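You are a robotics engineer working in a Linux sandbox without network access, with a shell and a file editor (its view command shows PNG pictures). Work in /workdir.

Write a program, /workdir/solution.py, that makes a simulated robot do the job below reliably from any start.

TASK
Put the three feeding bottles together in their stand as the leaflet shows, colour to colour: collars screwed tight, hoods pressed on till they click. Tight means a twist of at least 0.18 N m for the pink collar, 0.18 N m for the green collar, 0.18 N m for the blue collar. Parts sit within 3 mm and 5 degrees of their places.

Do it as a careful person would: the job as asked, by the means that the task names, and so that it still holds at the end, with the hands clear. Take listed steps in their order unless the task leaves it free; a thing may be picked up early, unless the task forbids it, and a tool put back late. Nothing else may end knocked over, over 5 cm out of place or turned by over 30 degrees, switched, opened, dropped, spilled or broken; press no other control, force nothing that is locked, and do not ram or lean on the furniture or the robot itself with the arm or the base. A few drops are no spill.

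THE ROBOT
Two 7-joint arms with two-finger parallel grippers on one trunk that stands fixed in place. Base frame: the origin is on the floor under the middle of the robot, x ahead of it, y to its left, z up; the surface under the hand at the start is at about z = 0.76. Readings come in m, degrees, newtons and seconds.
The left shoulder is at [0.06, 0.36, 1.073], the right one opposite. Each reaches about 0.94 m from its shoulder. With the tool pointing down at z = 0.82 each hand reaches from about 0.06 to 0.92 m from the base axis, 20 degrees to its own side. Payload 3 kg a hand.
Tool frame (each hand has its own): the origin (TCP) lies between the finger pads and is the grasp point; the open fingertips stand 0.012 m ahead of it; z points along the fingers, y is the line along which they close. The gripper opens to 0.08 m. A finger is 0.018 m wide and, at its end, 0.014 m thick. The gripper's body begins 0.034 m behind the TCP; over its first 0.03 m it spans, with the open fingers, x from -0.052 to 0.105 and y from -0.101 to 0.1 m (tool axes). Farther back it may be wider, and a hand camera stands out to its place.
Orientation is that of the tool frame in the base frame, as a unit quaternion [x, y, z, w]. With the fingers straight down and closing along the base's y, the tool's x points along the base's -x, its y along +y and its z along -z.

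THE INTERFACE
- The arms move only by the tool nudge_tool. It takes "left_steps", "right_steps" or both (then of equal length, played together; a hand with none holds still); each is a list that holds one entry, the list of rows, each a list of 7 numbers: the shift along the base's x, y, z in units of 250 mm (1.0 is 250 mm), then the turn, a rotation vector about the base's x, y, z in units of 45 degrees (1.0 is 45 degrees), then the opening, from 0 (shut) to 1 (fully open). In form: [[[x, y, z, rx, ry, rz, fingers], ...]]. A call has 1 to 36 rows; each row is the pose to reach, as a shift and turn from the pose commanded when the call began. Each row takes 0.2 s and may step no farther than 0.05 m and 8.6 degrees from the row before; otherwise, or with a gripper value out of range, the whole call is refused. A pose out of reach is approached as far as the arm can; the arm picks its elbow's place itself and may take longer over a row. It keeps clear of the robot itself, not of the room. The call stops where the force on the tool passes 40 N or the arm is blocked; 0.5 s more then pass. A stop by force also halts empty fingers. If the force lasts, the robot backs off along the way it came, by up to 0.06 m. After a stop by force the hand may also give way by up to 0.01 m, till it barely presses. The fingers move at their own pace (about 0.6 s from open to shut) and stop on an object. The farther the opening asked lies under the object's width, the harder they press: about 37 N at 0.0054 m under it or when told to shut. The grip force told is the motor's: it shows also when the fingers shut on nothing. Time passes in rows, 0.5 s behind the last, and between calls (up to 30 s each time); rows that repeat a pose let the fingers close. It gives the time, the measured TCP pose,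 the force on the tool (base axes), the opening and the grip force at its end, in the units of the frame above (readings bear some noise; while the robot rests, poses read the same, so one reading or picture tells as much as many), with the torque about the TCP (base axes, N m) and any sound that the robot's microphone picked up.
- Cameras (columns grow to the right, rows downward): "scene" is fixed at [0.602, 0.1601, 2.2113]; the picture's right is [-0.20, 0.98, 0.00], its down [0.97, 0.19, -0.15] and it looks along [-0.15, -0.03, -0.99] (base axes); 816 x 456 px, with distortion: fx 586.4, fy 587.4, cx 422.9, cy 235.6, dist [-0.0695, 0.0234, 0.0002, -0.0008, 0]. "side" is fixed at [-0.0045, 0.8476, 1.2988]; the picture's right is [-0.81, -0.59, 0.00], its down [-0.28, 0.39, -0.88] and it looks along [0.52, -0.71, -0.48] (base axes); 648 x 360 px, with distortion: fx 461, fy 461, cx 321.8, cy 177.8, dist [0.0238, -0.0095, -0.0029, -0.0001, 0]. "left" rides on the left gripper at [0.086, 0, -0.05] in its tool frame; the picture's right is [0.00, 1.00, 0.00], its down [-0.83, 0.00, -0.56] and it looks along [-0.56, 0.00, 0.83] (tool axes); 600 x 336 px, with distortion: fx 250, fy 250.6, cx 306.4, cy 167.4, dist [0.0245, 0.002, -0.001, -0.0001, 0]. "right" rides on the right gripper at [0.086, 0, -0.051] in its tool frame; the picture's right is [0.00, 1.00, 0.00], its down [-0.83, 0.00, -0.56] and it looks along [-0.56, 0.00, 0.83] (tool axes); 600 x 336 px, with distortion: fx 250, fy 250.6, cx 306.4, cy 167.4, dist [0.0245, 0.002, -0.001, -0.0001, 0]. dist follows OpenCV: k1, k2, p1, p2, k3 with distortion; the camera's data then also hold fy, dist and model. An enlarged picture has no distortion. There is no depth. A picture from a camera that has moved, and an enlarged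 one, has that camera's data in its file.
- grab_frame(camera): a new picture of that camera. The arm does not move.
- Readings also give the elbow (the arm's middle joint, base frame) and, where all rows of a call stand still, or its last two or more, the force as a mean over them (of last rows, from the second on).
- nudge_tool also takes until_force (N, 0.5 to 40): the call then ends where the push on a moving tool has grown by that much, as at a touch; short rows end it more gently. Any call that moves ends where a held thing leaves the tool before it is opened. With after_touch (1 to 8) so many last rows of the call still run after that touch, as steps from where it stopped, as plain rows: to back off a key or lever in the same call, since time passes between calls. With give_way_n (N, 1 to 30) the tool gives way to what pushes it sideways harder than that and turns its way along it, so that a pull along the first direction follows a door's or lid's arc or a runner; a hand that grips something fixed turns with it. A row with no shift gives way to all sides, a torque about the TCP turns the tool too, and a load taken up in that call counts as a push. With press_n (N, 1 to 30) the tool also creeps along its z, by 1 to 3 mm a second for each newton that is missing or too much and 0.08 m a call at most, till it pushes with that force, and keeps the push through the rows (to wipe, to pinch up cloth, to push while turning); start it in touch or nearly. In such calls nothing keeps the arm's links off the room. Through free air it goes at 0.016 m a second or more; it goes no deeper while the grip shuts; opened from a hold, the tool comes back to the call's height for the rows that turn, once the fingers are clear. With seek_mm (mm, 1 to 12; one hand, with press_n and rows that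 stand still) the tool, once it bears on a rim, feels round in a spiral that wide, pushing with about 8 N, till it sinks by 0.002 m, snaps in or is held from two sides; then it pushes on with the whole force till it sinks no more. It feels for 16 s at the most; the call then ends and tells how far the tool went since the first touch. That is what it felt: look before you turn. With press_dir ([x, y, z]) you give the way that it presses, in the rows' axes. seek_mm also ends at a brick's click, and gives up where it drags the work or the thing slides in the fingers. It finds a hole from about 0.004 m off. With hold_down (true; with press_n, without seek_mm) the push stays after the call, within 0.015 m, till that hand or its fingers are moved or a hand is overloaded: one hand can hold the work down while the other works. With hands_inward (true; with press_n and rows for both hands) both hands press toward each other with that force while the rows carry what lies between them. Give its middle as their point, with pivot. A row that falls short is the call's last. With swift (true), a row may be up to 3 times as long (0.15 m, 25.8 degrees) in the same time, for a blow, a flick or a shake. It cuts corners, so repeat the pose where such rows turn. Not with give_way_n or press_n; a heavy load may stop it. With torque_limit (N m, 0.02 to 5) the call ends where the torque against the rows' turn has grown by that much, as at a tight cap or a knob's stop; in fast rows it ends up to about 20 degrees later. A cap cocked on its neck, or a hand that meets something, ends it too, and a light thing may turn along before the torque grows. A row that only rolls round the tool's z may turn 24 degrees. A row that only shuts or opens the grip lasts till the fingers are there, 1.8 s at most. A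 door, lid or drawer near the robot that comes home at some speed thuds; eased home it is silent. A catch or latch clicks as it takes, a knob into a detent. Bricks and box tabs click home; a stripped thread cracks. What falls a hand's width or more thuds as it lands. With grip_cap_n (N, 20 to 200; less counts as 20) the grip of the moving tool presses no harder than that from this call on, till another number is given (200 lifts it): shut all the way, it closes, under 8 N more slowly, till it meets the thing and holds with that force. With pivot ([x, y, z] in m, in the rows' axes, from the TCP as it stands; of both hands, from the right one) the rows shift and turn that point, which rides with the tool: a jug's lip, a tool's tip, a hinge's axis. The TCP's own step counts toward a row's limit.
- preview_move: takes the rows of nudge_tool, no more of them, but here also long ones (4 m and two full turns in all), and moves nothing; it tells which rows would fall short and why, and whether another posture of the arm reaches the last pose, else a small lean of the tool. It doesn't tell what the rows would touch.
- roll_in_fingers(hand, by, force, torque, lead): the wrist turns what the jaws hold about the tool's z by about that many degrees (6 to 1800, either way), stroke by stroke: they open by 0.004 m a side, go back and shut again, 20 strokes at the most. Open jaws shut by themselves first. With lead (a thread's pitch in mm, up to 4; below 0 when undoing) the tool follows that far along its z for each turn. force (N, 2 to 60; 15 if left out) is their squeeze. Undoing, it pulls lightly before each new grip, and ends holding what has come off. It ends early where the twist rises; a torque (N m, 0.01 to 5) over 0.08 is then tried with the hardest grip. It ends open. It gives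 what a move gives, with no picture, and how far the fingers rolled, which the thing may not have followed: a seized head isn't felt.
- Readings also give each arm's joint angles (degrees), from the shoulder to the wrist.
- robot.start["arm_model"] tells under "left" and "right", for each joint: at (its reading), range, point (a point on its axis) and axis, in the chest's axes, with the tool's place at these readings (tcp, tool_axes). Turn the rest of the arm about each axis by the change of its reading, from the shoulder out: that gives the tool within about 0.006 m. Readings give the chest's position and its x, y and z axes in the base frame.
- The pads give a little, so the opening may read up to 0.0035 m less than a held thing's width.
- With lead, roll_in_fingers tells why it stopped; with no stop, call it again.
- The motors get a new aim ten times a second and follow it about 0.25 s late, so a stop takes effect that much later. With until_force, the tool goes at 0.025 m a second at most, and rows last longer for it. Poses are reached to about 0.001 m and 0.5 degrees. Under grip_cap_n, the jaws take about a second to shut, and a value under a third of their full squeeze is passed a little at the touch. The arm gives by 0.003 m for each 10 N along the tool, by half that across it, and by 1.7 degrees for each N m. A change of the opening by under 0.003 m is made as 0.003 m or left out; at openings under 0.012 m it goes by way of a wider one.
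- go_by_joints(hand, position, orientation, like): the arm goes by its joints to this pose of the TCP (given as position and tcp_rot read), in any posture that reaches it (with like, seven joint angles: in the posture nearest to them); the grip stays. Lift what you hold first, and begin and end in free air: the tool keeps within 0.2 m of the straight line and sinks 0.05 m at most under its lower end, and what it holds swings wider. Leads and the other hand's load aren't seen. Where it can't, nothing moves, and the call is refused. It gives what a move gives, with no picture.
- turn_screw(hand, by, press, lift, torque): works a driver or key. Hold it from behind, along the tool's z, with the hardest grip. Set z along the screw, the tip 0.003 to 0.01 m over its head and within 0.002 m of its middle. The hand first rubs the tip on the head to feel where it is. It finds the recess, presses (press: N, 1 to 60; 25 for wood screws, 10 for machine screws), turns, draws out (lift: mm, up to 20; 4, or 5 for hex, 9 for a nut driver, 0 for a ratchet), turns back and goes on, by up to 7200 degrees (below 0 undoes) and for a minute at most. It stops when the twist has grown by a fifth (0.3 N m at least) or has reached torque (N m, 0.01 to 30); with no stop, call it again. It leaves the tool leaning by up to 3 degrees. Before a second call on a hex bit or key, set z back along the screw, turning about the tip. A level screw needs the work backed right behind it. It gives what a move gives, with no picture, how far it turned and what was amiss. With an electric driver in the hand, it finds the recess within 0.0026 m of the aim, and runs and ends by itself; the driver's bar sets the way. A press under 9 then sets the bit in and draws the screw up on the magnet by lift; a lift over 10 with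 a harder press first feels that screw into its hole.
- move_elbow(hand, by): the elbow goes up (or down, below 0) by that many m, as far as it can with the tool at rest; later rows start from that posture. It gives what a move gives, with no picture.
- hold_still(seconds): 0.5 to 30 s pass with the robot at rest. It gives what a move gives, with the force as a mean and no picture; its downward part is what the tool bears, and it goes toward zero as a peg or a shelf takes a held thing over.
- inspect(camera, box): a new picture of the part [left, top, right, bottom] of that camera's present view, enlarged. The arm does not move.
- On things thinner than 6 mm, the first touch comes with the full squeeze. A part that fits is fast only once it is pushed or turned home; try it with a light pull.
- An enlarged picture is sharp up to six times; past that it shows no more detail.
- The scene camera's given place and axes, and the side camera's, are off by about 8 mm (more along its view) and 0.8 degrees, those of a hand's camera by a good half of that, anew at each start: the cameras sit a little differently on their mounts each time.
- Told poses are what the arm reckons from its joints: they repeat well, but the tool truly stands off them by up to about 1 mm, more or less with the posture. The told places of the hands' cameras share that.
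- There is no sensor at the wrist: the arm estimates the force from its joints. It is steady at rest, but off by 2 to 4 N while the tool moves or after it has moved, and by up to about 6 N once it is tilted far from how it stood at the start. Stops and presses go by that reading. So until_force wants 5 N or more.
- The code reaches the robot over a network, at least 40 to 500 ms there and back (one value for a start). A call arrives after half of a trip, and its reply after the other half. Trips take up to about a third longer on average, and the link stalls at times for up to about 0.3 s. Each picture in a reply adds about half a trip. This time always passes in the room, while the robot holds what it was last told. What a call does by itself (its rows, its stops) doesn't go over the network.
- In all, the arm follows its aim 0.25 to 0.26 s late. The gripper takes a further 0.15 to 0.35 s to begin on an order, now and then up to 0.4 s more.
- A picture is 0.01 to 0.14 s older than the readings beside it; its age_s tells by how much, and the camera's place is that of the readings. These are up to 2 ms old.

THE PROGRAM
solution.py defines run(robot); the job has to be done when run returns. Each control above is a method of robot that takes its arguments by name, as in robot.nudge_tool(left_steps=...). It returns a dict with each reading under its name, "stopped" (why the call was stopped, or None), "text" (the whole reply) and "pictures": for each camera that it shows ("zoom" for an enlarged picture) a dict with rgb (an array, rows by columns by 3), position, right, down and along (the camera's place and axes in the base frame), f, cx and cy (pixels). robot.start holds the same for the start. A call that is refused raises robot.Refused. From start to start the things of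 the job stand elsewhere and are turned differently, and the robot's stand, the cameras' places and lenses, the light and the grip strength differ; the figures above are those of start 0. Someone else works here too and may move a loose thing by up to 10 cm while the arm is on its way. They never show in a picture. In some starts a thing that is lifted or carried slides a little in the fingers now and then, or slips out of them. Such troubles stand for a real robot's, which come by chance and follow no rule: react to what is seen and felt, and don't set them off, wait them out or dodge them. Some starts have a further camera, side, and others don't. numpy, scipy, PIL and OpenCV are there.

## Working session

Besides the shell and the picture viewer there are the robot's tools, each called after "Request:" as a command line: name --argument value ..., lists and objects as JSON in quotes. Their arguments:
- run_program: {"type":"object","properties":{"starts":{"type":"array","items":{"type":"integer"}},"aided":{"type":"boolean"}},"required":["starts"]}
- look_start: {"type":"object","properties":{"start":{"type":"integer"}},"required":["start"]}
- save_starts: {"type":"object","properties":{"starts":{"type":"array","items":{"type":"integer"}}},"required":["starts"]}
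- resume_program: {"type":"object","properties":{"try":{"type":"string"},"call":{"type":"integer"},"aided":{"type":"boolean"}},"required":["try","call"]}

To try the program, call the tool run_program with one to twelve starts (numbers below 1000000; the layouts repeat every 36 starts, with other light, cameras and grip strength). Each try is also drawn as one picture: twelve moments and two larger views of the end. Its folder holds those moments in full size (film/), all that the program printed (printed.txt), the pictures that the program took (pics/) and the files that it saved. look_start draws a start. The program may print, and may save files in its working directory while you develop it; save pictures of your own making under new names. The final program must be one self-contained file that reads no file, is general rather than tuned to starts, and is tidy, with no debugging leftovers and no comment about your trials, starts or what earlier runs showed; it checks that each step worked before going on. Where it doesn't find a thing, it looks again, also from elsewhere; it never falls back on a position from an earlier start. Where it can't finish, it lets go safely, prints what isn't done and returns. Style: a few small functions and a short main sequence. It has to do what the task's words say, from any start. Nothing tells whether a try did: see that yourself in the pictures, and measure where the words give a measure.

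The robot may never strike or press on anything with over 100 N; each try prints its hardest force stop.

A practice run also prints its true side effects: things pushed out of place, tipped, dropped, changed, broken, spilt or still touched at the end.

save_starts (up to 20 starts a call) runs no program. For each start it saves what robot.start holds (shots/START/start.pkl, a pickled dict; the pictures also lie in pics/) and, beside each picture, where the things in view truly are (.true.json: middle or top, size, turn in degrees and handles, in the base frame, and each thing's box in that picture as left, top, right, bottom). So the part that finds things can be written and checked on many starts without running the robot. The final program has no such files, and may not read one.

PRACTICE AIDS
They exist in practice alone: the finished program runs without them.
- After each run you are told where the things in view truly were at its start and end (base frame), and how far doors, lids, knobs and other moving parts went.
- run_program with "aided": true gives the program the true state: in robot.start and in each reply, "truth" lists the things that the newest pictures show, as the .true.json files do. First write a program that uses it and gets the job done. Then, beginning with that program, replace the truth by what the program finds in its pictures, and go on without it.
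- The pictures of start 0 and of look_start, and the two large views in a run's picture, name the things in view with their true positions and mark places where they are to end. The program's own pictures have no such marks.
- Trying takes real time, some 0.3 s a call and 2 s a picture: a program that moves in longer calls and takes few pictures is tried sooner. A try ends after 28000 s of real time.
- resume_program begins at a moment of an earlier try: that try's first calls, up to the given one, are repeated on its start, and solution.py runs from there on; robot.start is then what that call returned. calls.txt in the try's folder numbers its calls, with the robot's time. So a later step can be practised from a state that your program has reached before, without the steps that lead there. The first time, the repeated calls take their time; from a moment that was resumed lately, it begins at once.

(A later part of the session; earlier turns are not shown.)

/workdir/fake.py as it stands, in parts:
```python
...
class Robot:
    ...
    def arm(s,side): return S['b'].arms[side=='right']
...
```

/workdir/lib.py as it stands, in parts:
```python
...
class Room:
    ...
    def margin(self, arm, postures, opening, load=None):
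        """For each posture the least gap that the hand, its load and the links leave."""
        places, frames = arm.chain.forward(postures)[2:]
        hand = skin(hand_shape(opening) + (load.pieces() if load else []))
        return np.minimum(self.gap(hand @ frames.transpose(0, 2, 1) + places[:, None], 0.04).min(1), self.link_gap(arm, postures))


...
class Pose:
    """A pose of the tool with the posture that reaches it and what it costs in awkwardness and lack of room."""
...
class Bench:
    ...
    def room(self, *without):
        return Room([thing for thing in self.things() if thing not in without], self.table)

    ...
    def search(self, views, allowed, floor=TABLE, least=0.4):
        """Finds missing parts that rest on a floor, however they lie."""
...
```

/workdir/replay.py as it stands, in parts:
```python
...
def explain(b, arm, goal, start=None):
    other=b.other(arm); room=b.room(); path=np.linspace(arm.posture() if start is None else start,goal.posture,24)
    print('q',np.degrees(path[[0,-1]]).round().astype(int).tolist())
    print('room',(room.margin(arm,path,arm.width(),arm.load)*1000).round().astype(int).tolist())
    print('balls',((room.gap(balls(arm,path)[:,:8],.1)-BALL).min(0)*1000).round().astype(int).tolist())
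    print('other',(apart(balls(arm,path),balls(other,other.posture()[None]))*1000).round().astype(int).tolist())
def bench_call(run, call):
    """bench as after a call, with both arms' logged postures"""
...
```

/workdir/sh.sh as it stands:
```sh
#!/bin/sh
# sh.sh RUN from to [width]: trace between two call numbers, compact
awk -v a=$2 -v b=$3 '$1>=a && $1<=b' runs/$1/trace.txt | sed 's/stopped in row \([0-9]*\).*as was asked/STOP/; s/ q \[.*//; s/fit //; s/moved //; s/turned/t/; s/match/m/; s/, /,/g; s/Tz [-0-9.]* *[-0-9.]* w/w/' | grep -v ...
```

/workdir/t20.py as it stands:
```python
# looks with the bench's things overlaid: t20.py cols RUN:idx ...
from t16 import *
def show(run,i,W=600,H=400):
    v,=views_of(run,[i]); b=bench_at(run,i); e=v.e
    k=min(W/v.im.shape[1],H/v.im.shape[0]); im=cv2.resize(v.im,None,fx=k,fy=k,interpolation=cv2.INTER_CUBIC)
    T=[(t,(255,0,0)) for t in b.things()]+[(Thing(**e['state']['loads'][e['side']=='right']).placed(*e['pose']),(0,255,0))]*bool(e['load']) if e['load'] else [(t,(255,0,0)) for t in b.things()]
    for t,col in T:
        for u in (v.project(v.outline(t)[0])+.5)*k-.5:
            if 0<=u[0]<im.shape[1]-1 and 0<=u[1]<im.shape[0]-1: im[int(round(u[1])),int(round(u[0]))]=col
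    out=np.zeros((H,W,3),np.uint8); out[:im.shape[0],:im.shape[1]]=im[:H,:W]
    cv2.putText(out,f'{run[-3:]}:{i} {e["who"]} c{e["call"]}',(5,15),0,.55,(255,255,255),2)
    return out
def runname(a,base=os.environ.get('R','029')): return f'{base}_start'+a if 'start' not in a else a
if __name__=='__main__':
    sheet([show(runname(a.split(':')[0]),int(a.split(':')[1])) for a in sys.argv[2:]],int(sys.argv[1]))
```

View /workdir/v/a.png

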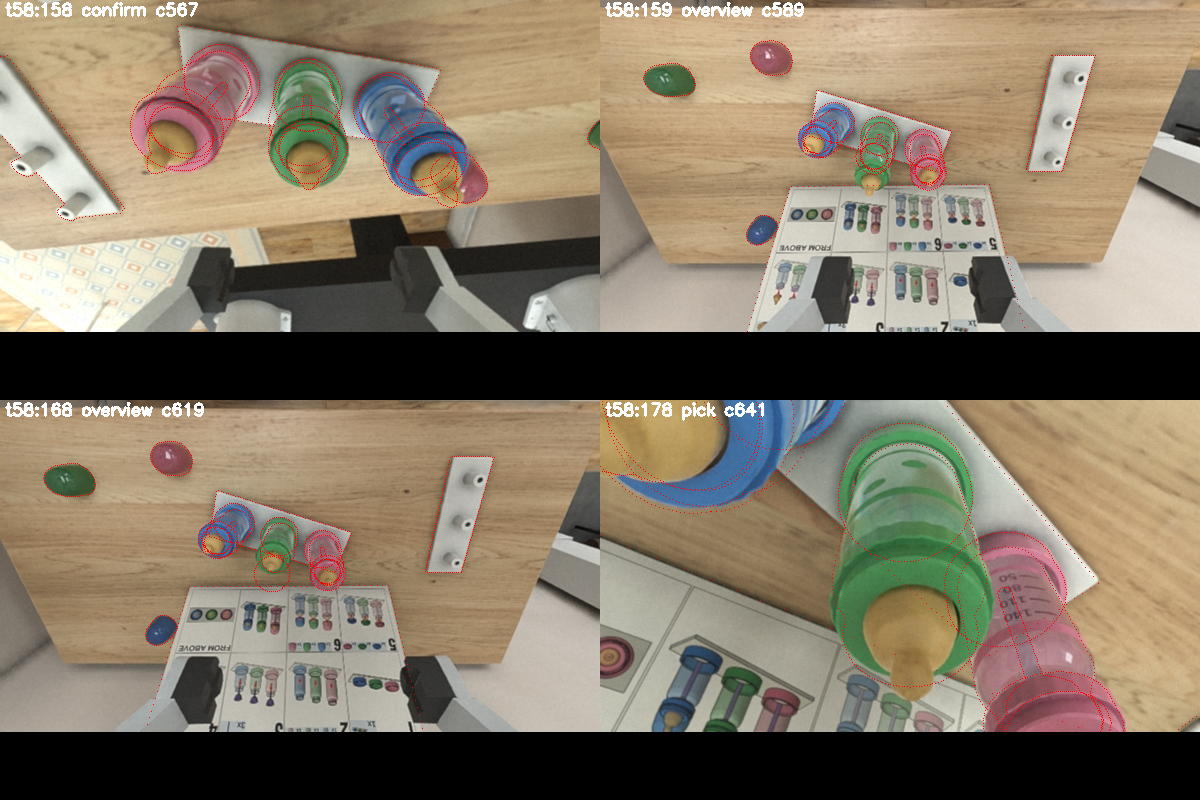

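```bash
cd /workdir; f() { ./sh.sh 030_start$1 $2 $3 135 | grep -v 'seen_top' | awk '!/check_load/ || c++<3' ; awk -v a=$2 -v b=$3 '$1>=a && $1<=b' runs/030_start$1/trace.txt | grep ' look ' | awk '{printf "%s:%s%s ", $1,$4, substr($5,1,1)}'; echo; }; echo 55; f 55 663 670; echo 54; f 54 703 713; echo 48; f 48 300 308;  echo 58; f 58 190 202
```

```text
55
663 r pick [0.5654,-0.1991,0.8254] F [-0.4,0.0,0.1] w 0.0696 
664 r pick [0.5658,-0.198,0.785] F [-0.4,0.9,0.1] w 0.0696 
665 r jaws [0.5658,-0.198,0.7851] F [-0.5,0.9,0.0] w 0.0526 
666 r rise [0.5658,-0.1977,0.9849] F [-1.1,-1.2,-0.4] w 0.0526 
666 == line_up right pink
667 r <genexpr> [0.3886,0.0451,1.0214] F [0.1,0.5,1.2] w 0.0526 
668 check_load pink hood [0.0,-1.3,1.5] t 0.0 m 0.86 [0.0,-0.0013,0.0263]
669 r line_up [0.3899,0.0447,0.9758] F [0.3,-0.1,1.1] w 0.0526 
670 note_top nipple [0.0,0.0,0.0] t 0.0 m 0.00 [0.3892,0.0447,0.9096]
670 !! the pink collar is not seen where it was
670 == recover
668:169r 670:170r 
54
703 r pick [0.6004,-0.2554,0.7851] F [-1.0,-0.6,-2.5] w 0.0701 
704 r jaws [0.6004,-0.2554,0.785] F [-1.0,-0.7,-2.4] w 0.0525 
705 r rise [0.5997,-0.2554,0.9854] F [-0.7,-0.8,-2.6] w 0.0525 
705 == line_up right blue
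706 r <genexpr> [0.4979,0.2248,1.0211] F [-0.6,0.2,-2.7] w 0.0525 
707 check_load blue hood [0.0,2.2,2.1] t 0.0 m 0.99 [0.0,0.0022,0.0269]
708 r line_up [0.4965,0.2254,0.9761] F [-0.1,1.1,-1.5] w 0.0525 
709 note_top nipple [-0.2,0.8,0.0] t 0.0 m 1.00 [0.4965,0.2258,0.9096]
709 check_load blue hood [0.0,2.2,2.1] t 0.0 m 0.94 [0.0,0.0022,0.0268]
710 r line_up [0.4962,0.226,0.959] F [-0.4,1.2,-2.0] w 0.0525 
710 == lower right
711 r touch [0.4967,0.2262,0.9175] F [-0.1,-0.6,0.1] w 0.0525 STOP; the
712 check_load blue hood [0.0,2.2,1.9] t 0.0 m 0.62 [0.0,0.0022,0.0267]
713 r press {'press_n': 10,'seek_mm': 5} [0.4927,0.2228,0.918] F [2.2,0.1,5.9] w 0.0525 
713 == recover
707:181r 709:182r 712:183r 
48
300 l pick [0.5411,0.3115,0.8377] F [-0.3,1.0,0.1] w 0.0538 
301 pick tube [0.6,0.0,1.9] t 1.0 m 0.95 [0.4906,0.3095,0.7742]
301 pick tube [-0.0,-0.0,0.0] t 0.0 m 0.96 [0.4906,0.3095,0.7742]
302 l pick [0.542,0.3111,0.8243] F [-0.8,0.6,-0.3] w 0.0538 
303 l pick [0.5426,0.3122,0.7844] F [-1.0,0.7,0.0] w 0.0538 
304 l jaws [0.5426,0.3122,0.7845] F [-1.0,0.6,0.1] w 0.0363 
305 l rise [0.5421,0.3119,0.9848] F [-0.6,-0.1,0.6] w 0.0363 
306 check_load tube [-1.2,-0.7,2.4] t 0.0 m 0.57 [0.0315,-0.0007,0.0443]
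306 check_load tube [10.7,0.2,5.5] t 4.1 m 0.25 [-0.0092,0.0002,0.0547]
306 check_load tube [13.0,-0.9,11.4] t 15.3 m 0.42 [0.0064,-0.0009,0.0641]
306 == line_up left pink
307 l <genexpr> [0.477,0.1372,1.0719] F [-0.4,1.5,0.4] w 0.0363 
308 !! the tube does not stay put in the fingers
308 == recover
308 == lay_down left
301:93l 306:94l 308:95l 
58
190 check_load tube [0.0,-0.5,0.4] t 0.0 m 0.96 [0.0327,-0.0005,0.0414]
190 == line_up left blue
191 l <genexpr> [0.5616,0.0709,1.0716] F [0.4,-1.7,0.8] w 0.0374 
192 check_load tube [0.7,0.8,0.2] t 0.0 m 0.95 [0.0334,0.0008,0.0412]
193 l line_up [0.5601,0.0715,1.0133] F [1.2,-1.5,0.0] w 0.0367 
194 note_top blue bottle [4.5,1.3,-0.0] t 0.0 m 0.97 [0.5631,0.0719,0.827]
194 check_load tube [1.7,0.9,-1.2] t 0.0 m 0.91 [0.0344,0.0009,0.0397]
195 l line_up [0.5658,0.0721,1.0135] F [-1.1,-0.5,0.1] w 0.0367 
196 note_top blue bottle [0.4,0.1,0.0] t 0.0 m 0.91 [0.5635,0.072,0.827]
197 l line_up [0.5658,0.0724,0.9955] F [1.1,-1.4,-1.6] w 0.0367 
197 == lower left
198 l touch [0.5652,0.0725,0.9023] F [-1.5,-1.4,1.1] w 0.0367 
199 l jaws [0.5654,0.0726,0.902] F [-1.6,-1.7,2.0] w 0.0536 
200 l rise [0.5656,0.0727,0.9816] F [0.2,-3.6,0.5] w 0.0536 
200 == verify left blue
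201 l <genexpr> [0.5635,0.0714,0.9676] F [-0.4,-3.6,1.4] w 0.0536 
202 verify flange [-5.0,-1.6,0.0] t 0.0 m 0.98 [0.5585,0.0704,0.8855]
202 !! the tube does not sit right over the blue ring
202 == recover
190:57l 192:58l 194:59l 196:60l 202:61l 
```

```bash
cd /workdir; R=030 python3 t20.py 3 55:169 55:170 54:183 48:94 48:95 58:59
```

```text
(no output)
```

View /workdir/v/a.png

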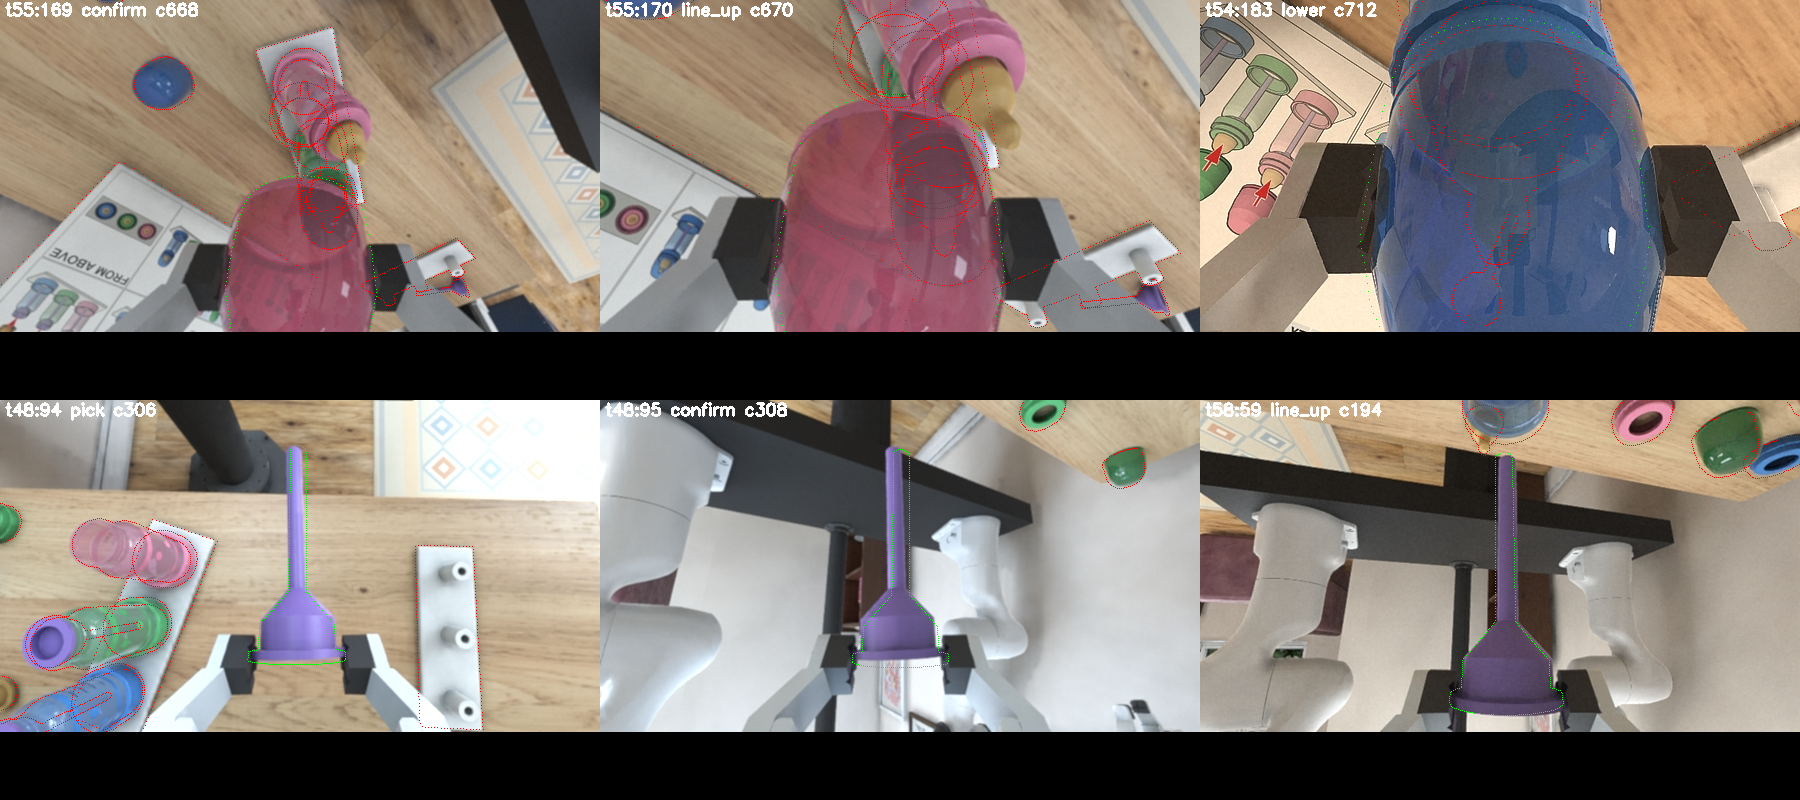

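```bash
cd /workdir; awk '$1>=600 && $1<=660' runs/030_start55/trace.txt | grep -v 'check_load\|seen_top' | sed 's/{.*}//' | tr -s ' ' | awk '/== tighten pink/{p=1} p' | sed 's/stopped in row.* q /STOP q /; s/, /,/g' | cut -c1-150 | head -40; python3 - <<'E'
import re,glob,numpy as np
for f in sorted(glob.glob('runs/030_*/trace.txt')):
    side=None; out={}
    for l in open(f):
        m=re.search(r'look \d+ (\w+)',l)
        if m: side=m[1][0]
        m=re.search(r'fit check_load (?:\w+ )?(bottle|collar|hood|squeezed teat) moved \[(.*?)\] turned 0.0 match (\S+)',l)
        if m and float(m[3])>.6: out.setdefault(side+m[1][0],[]).append(eval(m[2])[1])
    print(f[14:16],*['%s %.1f'%(k,np.median(v)) for k,v in sorted(out.items())])
E
```

```text
48 lb 0.6 rb -0.3 rc 0.3 rh 0.4 rs -0.1
49 rb -0.1 rc 0.1 rs 0.1
50 lb -1.4 rb -0.1 rc 0.3 rh 0.5 rs -0.4
51 lb 0.1 rb 1.2
52 lb 0.2 rb -0.5 rc -0.1 rs -0.5
53 lb -1.3 rb 1.1 rc 0.6 rh 1.6 rs 0.6
54 lb -1.0 lh -0.8 ls -0.2 rb 0.2 rc 2.3 rh 2.2 rs 2.6
55 lb 0.9 ls 0.4 rc -0.4 rh -0.6 rs -0.2
56 lb -0.1 ls -1.6 rb 0.0 rc 1.6 rh 0.8 rs 0.5
57 lb 0.3 rc 0.9 rh 1.1 rs 0.9
58 lb -0.2 ls -0.3 rb 0.8 rc 0.6 rh 0.6 rs 0.4
59 lb -0.9 rb 0.7 rs 0.1
```

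```bash
cd /workdir; grep -n '== tighten\|== run_down\|== add hood' runs/030_start55/trace.txt | head -12; awk '/== tighten pink/{p=1} /== add hood/{p=0} p' runs/030_start55/trace.txt | grep -v 'check_load\|seen_top' | sed 's/{.*}//' | tr -s ' ' | sed 's/stopped in row.* q /STOP q /; s/, /,/g' | cut -c1-150 | head -40
```

```text
1060: 459  851.7 == run_down green
1109: 507  942.1 == run_down pink
1157: 554 1032.2 == tighten green
1187: 582 1090.5 == tighten pink
1243: 636 1199.3 == add hood green
1276: 657 1234.8 == add hood pink
1542: 731 1375.3 == add hood pink
1630: 763 1434.7 == add hood pink
 582 1090.5 == tighten pink
 582 1090.5 == hold_bottle left cost 1.6 open 0.072 pink bottle
 583 1096.1 l <genexpr> [0.3646,0.2085,1.2004] F [-0.8,-2.3,0.7] Tz 0.15 w 0.0634 q [69,-25,-36,117,-6,112,46]
 584 1100.0 l <genexpr> [0.3639,0.0402,0.9297] F [-2.7,-0.3,-4.1] Tz 0.27 w 0.0634 q [157,67,-79,156,36,19,63]
 585 1100.0 look 161 left confirm
 586 1101.7 l jaws [0.364,0.0401,0.9296] F [-2.6,-0.3,-4.2] Tz 0.24 w 0.0715 q [157,67,-79,156,36,19,63]
 587 1103.9 l hold_bottle [0.3575,0.0381,0.8619] F [0.1,-0.4,-2.9] Tz 0.28 w 0.0715 q [150,64,-69,155,23,11,82]
 588 1106.3 l hold_bottle [0.3815,0.0445,0.8446] F [-1.8,-0.3,-2.7] Tz 0.22 w 0.0715 q [142,64,-65,154,23,5,81]
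 589 1108.5 l jaws [0.3814,0.0445,0.8446] F [-1.8,-0.2,-2.8] Tz 0.23 w 0.0523 q [142,64,-65,154,23,5,81]
 590 1113.5 r <genexpr> [0.3895,0.0447,1.029] F [-0.2,-0.6,-0.9] Tz -0.08 w 0.0698 q [46,-2,5,127,0,55,-159]
 591 1115.0 r jaws [0.3894,0.0446,1.029] F [-0.4,-0.6,-0.9] Tz -0.07 w 0.0638 q [46,-2,5,127,0,55,-159]
 592 1117.2 r tighten [0.3892,0.0447,0.929] F [-0.8,-0.1,0.9] Tz -0.11 w 0.0638 q [45,8,6,132,-1,40,-158]
 593 1118.5 r take_collar [0.3891,0.0448,0.8988] F [-0.7,0.7,0.6] Tz 0.01 w 0.0638 q [49,11,2,133,0,36,-159]
 594 1120.5 r jaws [0.3886,0.0453,0.8989] F [-1.9,3.3,0.4] Tz -0.32 w 0.0461 q [49,11,2,133,0,36,-159]
 595 1122.2 r press [0.3895,0.0464,0.8977] F [-6.1,-1.9,24.4] Tz -0.05 0.14 w 0.0461 q [49,11,2,133,0,35,-159]
 596 1124.3 r press [0.3899,0.047,0.8969] F [-2.4,1.3,1.4] Tz -0.6 0.82 w 0.0458 STOP q [50,11,1,133,0,35,-152]
 597 1126.1 r press [0.3904,0.0474,0.8965] F [-6.7,-6.5,25.3] Tz -0.46 0.67 w 0.0458 q [50,12,1,133,-1,35,-152]
 598 1128.2 r press [0.3907,0.0474,0.8964] F [-7.4,-8.5,26.4] Tz 0.16 0.19 w 0.0458 q [50,12,1,133,-1,35,-150]
 599 1129.3 r jaws [0.3893,0.0463,0.8989] F [-1.0,-0.7,-9.9] Tz 0.15 w 0.0458 q [50,11,1,133,-1,35,-149]
 600 1131.3 r jaws [0.3895,0.0466,0.899] F [-0.1,0.7,-0.5] Tz -0.16 w 0.0637 q [50,11,1,133,-1,35,-149]
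 601 1132.4 r release_collar [0.3898,0.047,0.9043] F [0.2,1.1,-0.6] Tz -0.09 w 0.0637 q [50,10,1,133,-1,36,-149]
 602 1133.8 r take_collar [0.3897,0.0445,0.8988] F [0.4,0.6,-0.5] Tz -0.07 w 0.0637 q [48,11,3,133,0,36,-159]
 603 1135.8 r jaws [0.3892,0.0454,0.8989] F [-2.1,2.2,0.4] Tz 0.3 w 0.0465 q [48,11,3,133,0,36,-159]
 604 1137.5 r press [0.3897,0.046,0.8978] F [-4.9,-2.5,24.3] Tz 0.05 0.18 w 0.0465 q [48,11,3,133,0,35,-159]
 605 1138.6 r press [0.3902,0.0465,0.898] F [-0.4,1.5,-0.5] Tz -0.46 0.74 w 0.0465 STOP q [48,11,3,133,-1,36,-158]
 606 1140.4 r press [0.3905,0.0469,0.8975] F [-5.9,-5.2,24.0] Tz -0.22 0.47 w 0.0465 q [48,11,3,133,-1,35,-158]
 607 1142.5 r press [0.3909,0.0472,0.8968] F [-5.8,-5.0,25.3] Tz 0.15 0.29 w 0.0465 q [48,11,3,133,-1,35,-155]
 608 1143.6 r jaws [0.39,0.0459,0.899] F [1.4,0.3,-6.8] Tz 0.19 w 0.0464 q [48,11,3,133,-1,36,-155]
 609 1145.4 r jaws [0.3902,0.0461,0.8994] F [-0.1,1.0,0.7] Tz -0.14 w 0.0644 q [48,11,3,133,-1,36,-155]
 610 1146.5 r release_collar [0.3901,0.046,0.9037] F [-0.1,0.4,0.4] Tz -0.06 w 0.0644 q [48,10,3,133,-1,36,-154]
 611 1147.7 r take_collar [0.3893,0.0449,0.8994] F [0.0,0.4,2.1] Tz -0.09 w 0.0644 q [47,11,4,133,0,36,-159]
 612 1149.9 r jaws [0.3888,0.0453,0.8992] F [-0.3,2.5,1.6] Tz -0.34 w 0.0467 q [47,11,4,133,-1,36,-159]
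 613 1151.6 r press [0.3894,0.0462,0.8979] F [-6.5,-4.8,25.0] Tz -0.04 0.19 w 0.0467 q [47,11,4,133,-1,35,-158]
 614 1152.9 r press [0.3897,0.0463,0.8978] F [1.6,1.1,-0.1] Tz -0.48 0.67 w 0.0465 STOP q [47,11,4,133,-1,36,-156]
 615 1154.6 r press [0.3899,0.047,0.8973] F [-4.5,-5.2,23.3] Tz -0.16 0.34 w 0.0465 q [47,11,4,133,-2,35,-156]
 616 1156.8 r press [0.3901,0.0471,0.8968] F [-5.5,-6.3,25.1] Tz 0.14 -0.01 w 0.0464 q [47,11,4,133,-2,35,-154]
 617 1157.9 r jaws [0.3897,0.0462,0.8989] F [1.5,-0.2,-7.3] Tz -0.02 w 0.0464 q [47,11,4,133,-2,36,-153]
 618 1159.8 r jaws [0.3898,0.0463,0.8993] F [0.4,0.2,-0.7] Tz -0.16 w 0.0644 q [47,11,4,133,-2,36,-154]
 619 1161.0 r release_collar [0.3898,0.0462,0.9032] F [0.0,0.5,-0.9] Tz -0.17 w 0.0644 q [47,11,4,133,-2,36,-153]
 620 1162.1 r take_collar [0.3891,0.0448,0.8995] F [0.1,-0.2,-0.9] Tz 0.1 w 0.0644 q [46,11,5,133,-1,36,-159]
```

```bash
cd /workdir; awk '$1>=620 && $1<=637' runs/030_start55/trace.txt | grep -v 'check_load\|seen_top' | sed 's/{.*}//' | tr -s ' ' | sed 's/stopped in row.* q /STOP q /; s/, /,/g' | cut -c1-150 | head -40; ls runs/030_start55/film | head -20; R=030 python3 t20.py 3 55:161 55:162 55:165
```

```text
 620 1162.1 r take_collar [0.3891,0.0448,0.8995] F [0.1,-0.2,-0.9] Tz 0.1 w 0.0644 q [46,11,5,133,-1,36,-159]
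 621 1164.5 r jaws [0.3886,0.0454,0.8994] F [-0.3,0.4,-0.2] Tz 0.39 w 0.0467 q [46,11,5,133,-1,36,-159]
 622 1166.2 r press [0.389,0.0461,0.8983] F [-5.6,-5.2,24.7] Tz 0.04 0.36 w 0.0467 q [46,11,5,133,-1,35,-158]
 623 1169.6 r press [0.3903,0.0466,0.8969] F [-2.2,0.0,1.7] Tz -0.14 0.63 w 0.0458 STOP q [47,11,4,133,-1,35,-147]
 624 1171.3 r press [0.3904,0.0471,0.8964] F [-5.6,-5.4,23.6] Tz 0.05 0.43 w 0.0458 q [47,12,4,133,-2,35,-147]
 625 1173.6 r press [0.3903,0.0475,0.8965] F [-5.4,-6.9,25.0] Tz 0.5 -0.06 w 0.0458 q [47,12,4,133,-2,35,-144]
 626 1174.8 r jaws [0.3903,0.0465,0.8986] F [-0.3,-2.2,-7.3] Tz 0.39 w 0.0458 q [47,11,4,133,-2,36,-144]
 627 1176.8 r jaws [0.3904,0.0466,0.8989] F [1.0,0.2,0.3] Tz -0.11 w 0.0636 q [47,11,4,133,-2,36,-144]
 628 1178.0 r release_collar [0.3903,0.0465,0.9038] F [1.7,0.0,0.0] Tz -0.12 w 0.0636 q [47,10,4,133,-1,36,-144]
 629 1179.5 r back_off [0.3899,0.0461,0.9339] F [0.5,0.3,0.3] Tz -0.06 w 0.0636 q [46,7,4,132,-1,40,-144]
 630 1181.4 r rise [0.39,0.0464,1.0342] F [-1.2,0.3,-0.9] Tz 0.0 w 0.0636 q [46,-2,5,127,0,54,-145]
 631 1186.0 r <genexpr> [0.3802,-0.3096,1.1699] F [-0.7,0.2,0.5] Tz 0.03 w 0.0636 q [8,-36,0,137,1,89,8]
 632 1187.6 l jaws [0.3833,0.0449,0.8447] F [-0.6,-0.5,-2.7] Tz 0.32 w 0.0701 q [142,64,-64,154,23,2,80]
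 633 1189.1 l back_off [0.3597,0.0399,0.862] F [2.1,0.3,-4.9] Tz 0.38 w 0.0701 q [149,63,-68,156,23,7,80]
 634 1191.0 l rise [0.3595,0.0397,0.9249] F [-0.6,-0.7,-3.9] Tz 0.39 w 0.0701 q [157,61,-80,158,21,13,74]
 635 1195.8 l <genexpr> [0.3763,0.2154,1.1991] F [-0.9,-3.1,1.2] Tz -0.02 w 0.0701 q [72,-26,-37,118,-11,111,47]
 636 1199.3 l <genexpr> [0.3702,0.4995,1.1696] F [-2.0,-1.2,-1.0] Tz 0.19 w 0.0701 q [-22,-34,0,135,-4,88,-22]
 636 1199.3 == add hood green
 636 1199.3 == pick right green hood cost 0.2 open 0.070
 637 1202.3 r <genexpr> [0.4538,-0.3089,0.9854] F [0.0,0.3,2.1] Tz -0.13 w 0.0636 q [6,-19,1,153,0,46,9]
00_0s.png
01_59s.png
02_119s.png
03_197s.png
04_312s.png
05_508s.png
06_828s.png
07_1020s.png
08_1259s.png
09_1560s.png
10_1930s.png
11_2286s.png
```

View /workdir/v/a.png

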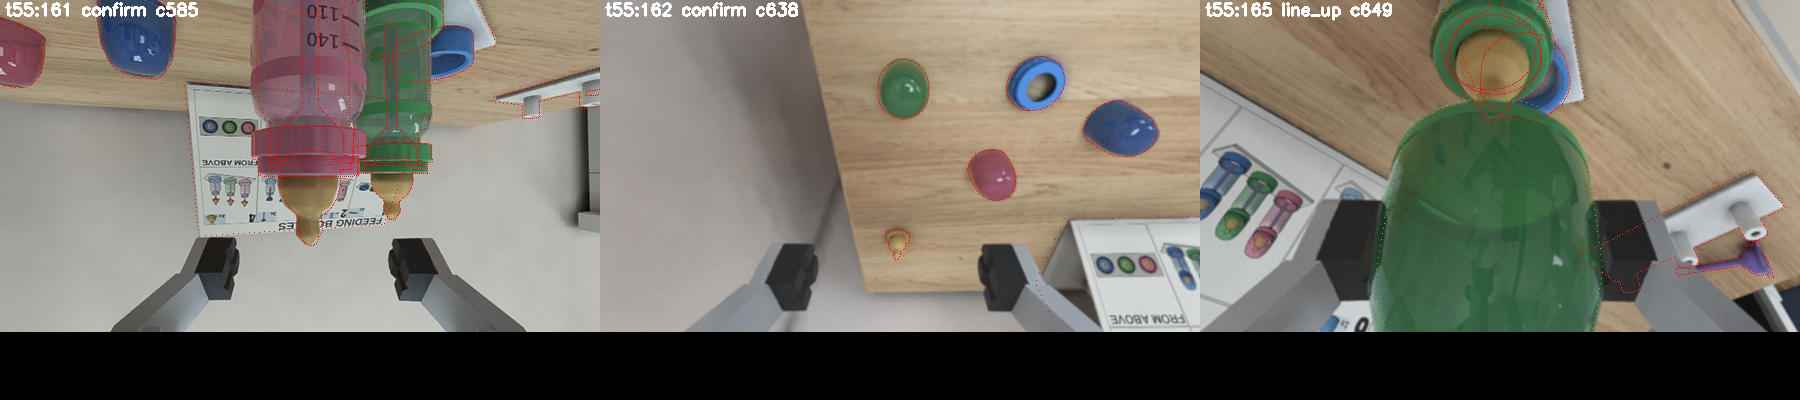

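```bash
cd /workdir; cat > t29.py <<'E'
from replay import *
b=bench_call('030_start55',634); arm=b.arms[0]
explain(b,arm,Pose(None,None,np.radians([72,-26,-37,118,-11,111,47])))
b=bench_call('030_start55',583); arm=b.arms[0]
explain(b,arm,Pose(None,None,np.radians([157,67,-79,156,36,19,63])))
# margins of all executed swings
import collections
for d in sorted(glob.glob('runs/030_*'))[:12:2]:
    last={}; out=[]
    for l in open(d+'/trace.txt'):
        m=re.match(r' *(\d+) +\S+ +([lr]) (\S+) .* w (\S+) .*q (\[.*\])',l)
        if not m: continue
        q=np.radians(eval(m[5]))
        if m[3]=='<genexpr>' and m[2] in last and int(m[1])>12 and (abs(q[2])>.5 or abs(last[m[2]][2])>.5):
            b=bench_call(d[5:],int(m[1])); arm=b.arms[m[2]=='r']
            g=b.room().margin(arm,np.linspace(last[m[2]],q,24),float(m[4]),arm.load); out.append('%s:%d/%d/%d'%(m[1],g[0]*1000,g.min()*1000,g[-1]*1000))
        last[m[2]]=q
    print(d[-2:],*out)
E
python3 t29.py; cat fake.py | head -90; cat fk.sh
```

```text
q [[157, 61, -80, 158, 21, 13, 74], [72, -26, -37, 118, -11, 111, 47]]
room [28, 9, 0, 0, 0, 0, 0, 0, 4, 4, 7, 7, 18, 19, 26, 40, 40, 40, 40, 40, 40, 40, 40, 40]
balls [40, 40, 40, 40, 40, 40, 40, 40]
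other [182, 181, 182, 185, 188, 192, 188, 176, 164, 152, 138, 126, 114, 105, 101, 102, 111, 128, 153, 184, 220, 241, 266, 298]
q [[69, -25, -36, 117, -6, 112, 46], [157, 67, -79, 156, 36, 19, 63]]
room [40, 40, 40, 40, 40, 40, 40, 40, 38, 28, 23, 13, 12, 12, 9, 4, 0, 0, 0, 0, 0, 0, 0, 25]
balls [40, 40, 40, 40, 40, 40, 40, 40]
other [296, 262, 236, 217, 191, 160, 136, 119, 112, 111, 116, 126, 137, 149, 161, 172, 182, 190, 198, 200, 194, 189, 185, 183]
48 696:40/25/40 720:40/40/40 721:40/40/40
50 639:40/14/40 640:40/21/21 664:22/22/40 665:40/32/40
52
54 644:40/40/40 645:40/40/40 669:40/16/40 670:40/40/40 671:40/40/40 695:40/40/40 696:40/26/40
56 708:40/40/40 709:40/39/40 733:39/39/40 734:40/40/40 735:40/25/40 759:40/28/40
58 412:40/40/40 422:40/40/40 834:40/40/40 836:40/11/40 860:40/8/40 861:40/20/40 862:40/26/40 869:40/40/40 890:40/40/40 896:40/40/40 917:40/40/40 923:40/40/40 943:40/21/40 949:40/40/40 996:40/27/40 1002:40/40/40
"""kinematic fake robot: runs the planner over the stored layouts. python3 fake.py first last"""
import os, lib, truth, pickle, sys, time, traceback
from lib import *
LAY=pickle.load(open('layouts.pkl','rb'))
try: TABLES=pickle.load(open('tables.pkl','rb'))
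except Exception: TABLES={}
OUT=[]; S={}
class Robot:
    class Refused(Exception): pass
    def __init__(s,n): s.start=truth.start(n); s.n=n; s.clock=0
    def arm(s,side): return S['b'].arms[side=='right']
    def set(s,a,q):
        _,_,p,R=a.chain.forward(q[None]); a.readings.update({a.side+'_joint angles':np.degrees(q),a.side+'_position':p[0],a.side+'_tcp_rot':Rotation.from_matrix(R[0]).as_quat()})
    def check(s,a,path,what):
        b=S['b']; path=np.array(path); P,R=a.chain.forward(path)[2:]
        ends=[P[0],P[-1]]+([P[k]+R[k]@a.load.place for k in (0,-1)] if a.load else [])
        near=lambda t,r: any(np.linalg.norm((t.middle()-e)[:2])<r for e in ends)
        out=[] if what=='swing' else [t for t in b.loose if near(t,.045 if t.kind=='tube' else .025)]+[t for st in b.stacks.values() if near(st[0],.04) for t in st]
        hold=any(f.name in('hold_bottle','tighten') for f in traceback.extract_stack()) and what!='swing'
        if hold: out+=[t for st in b.stacks.values() for t in st[1:]]
        room=b.room(*out); m=room.margin(a,path,a.width(),a.load if what=='swing' or P[:,2].min()>.9 else None).min()
        o=b.other(a); mine,his=balls(a,path),balls(o,o.posture()[None]); g=apart(mine[:,:6] if hold else mine,his).min()
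        if m<.002 or g<.0:
            OUT.append('%s %s %s room %.0f other %.0f'%(a.side[0],what,[f.name for f in traceback.extract_stack()][3:-4],m*1000,g*1000))
    def go_by_joints(s,hand,position,orientation,like):
        a=s.arm(hand); q,ok=a.chain.refine(np.radians([like]),np.array([position]),Rotation.from_quat([orientation]).as_matrix())
        if not ok[0]: OUT.append('swing unreachable')
        s.check(a,np.linspace(a.posture(),q[0],24),'swing'); s.set(a,q[0]); s.clock+=3; return dict(stopped=None,text='')
    def nudge_tool(s,left_steps=None,right_steps=None,**o):
        a=s.arm('left' if left_steps else 'right'); rows=np.array((left_steps or right_steps)[0]); p,R=a.pose(); q=a.posture()[None]; path=[q[0]]; short=False
        d=np.diff(np.vstack([np.zeros(7),rows]),axis=0)
        if len(rows)>36 or np.linalg.norm(d[:,:3],axis=1).max()>.2 or np.linalg.norm(d[:,3:6],axis=1).max()*45>(24 if abs(R[2,2])>.999 and not d[:,3:5].any() else 8.6): raise s.Refused('rows')
        if np.abs(rows[:,:6]).max()>1e-9:
          for r in rows[:-1] if len(rows)<8 else list(rows[:-2:2])+[rows[-1]]:
            q,ok=a.chain.refine(q,(p+r[:3]*.25)[None],(turn(np.radians(r[3:6]*45))@R)[None],16); path.append(q[0]); short|=not ok[0]
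          if short and np.linalg.norm(a.chain.forward(q)[2][0]-p-rows[-1,:3]*.25)>.0015: OUT.append('short %s %.0f mm'%([f.name for f in traceback.extract_stack()][3:-3],1000*np.linalg.norm(a.chain.forward(q)[2][0]-p-rows[-1,:3]*.25)))
          s.check(a,path,'nudge'); s.set(a,q[0])
        w=rows[-1,6]*.08
        if w==0:
            w=a.width()
            if 'grip_cap_n' in o:
                t=min([t for t in S['b'].loose]+[st[-1] for st in S['b'].stacks.values()],key=lambda t:np.linalg.norm((t.at(np.linspace(0,np.vstack(SHAPES[t.kind])[:,2].max(),12)[:,None])-p)[:,:2],axis=1).min())
                w=.0528 if t.kind=='collar' and .8<p[2]<.87 else HANDLING[t.kind].width
                if t.kind=='tube' and (p-t.place)@t.frame[:,2]<.075: w=.007
        a.readings[a.side+'_gripper_width']=w; s.clock+=.2*len(rows)+1
        return dict(stopped=None,text='heard: snap' if 'press_n' in o else '')
_init=Bench.__init__
def init(s,r): _init(s,r); S['b']=s; S['n']=r.n; [r.set(a,a.posture()) for a in s.arms]
Bench.__init__=init
class V:
    def hiding(s,p): return s
Arm.look=lambda s,*t:V()
Arm.check_load=lambda s,v:True
lib.fit=lambda things,*a,**k:[replace(t,match=1.0) for t in things]
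Bench.confirm=lambda s,a:V()
def note_furniture(s,v):
    if s.table: return
    L=LAY[S['n']]; s.fixtures=[Thing(**t) for t in L['fix']]; s.note_stand([Thing(**t) for t in L['rings']]); back=s.fixtures[0].place[0]+0.11
    s.table=(np.array([back-.55,(-.45 if TABLES[S['n']]<-.43 and S['n']!=12 else -.396)]),np.array([back,.68])); S['parts']=[Thing(**t) for t in L['parts']]
Bench.note_furniture=note_furniture
def note_parts(s,v):
    if 'parts' in S:
        s.loose=S.pop('parts')
        if os.environ.get('L'):
            for k,p in enumerate(s.loose):
                if p.kind in os.environ['L'] and (p.colour in ('pink','amber')): s.loose[k]=settled(p.moved(0,turn(1.57*heading(S['n']*47+k*90)),p.middle()))
        if os.environ.get('T'):
            l=foreseen(s,'collar'); s.stacks=l.stacks; s.loose=[p for p in s.loose if p.kind=='hood']; s.busy=(0,'pink')
            for st in s.stacks.values(): st[-1].worked=1
Bench.note_parts=note_parts; Bench.note_perched=lambda s,v:None
_cal=Bench.calibrate
def cal(s,a,v): _cal(s,a,v); a.mount+=1e-6
Bench.calibrate=cal
def twist(arm,helper):
    arm.press(25,-TWIST_STROKE,rows=15); release_collar(arm,TWIST_STROKE); return .6
lib.twist=twist
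_ld=lib.lay_down
def lay_down(b,a):
    S['lay'].append(str(a.load)); _ld(b,a)
lib.lay_down=lay_down
lib.print=lambda s: OUT.append(s+str(S['b'].busy)) if 'tight at' not in s else None
def play(n):
    OUT.clear(); S['lay']=[]; t0=time.time(); r=Robot(n)
    try: run(r)
    except Exception: OUT.append(traceback.format_exc()[-700:])
    print(n,'sim %.0f real %.0f'%(r.clock,time.time()-t0),S['lay'],*['\n    %s x%d'%kv for kv in Counter(OUT).items()],flush=True)
if os.environ.get('T'): del STEPS['hood']
if __name__=='__main__':
    for n in map(int,sys.argv[1:]): play(n)
#!/bin/sh
# fk.sh layouts... (T=1 for tightening only)
export OMP_NUM_THREADS=1 OPENBLAS_NUM_THREADS=1
printf '%s\n' "$@" | xargs -P2 -n3 python3 fake.py 2>&1 | sed "s/'work', //; s/, 'travel'//; s/'//g"
```

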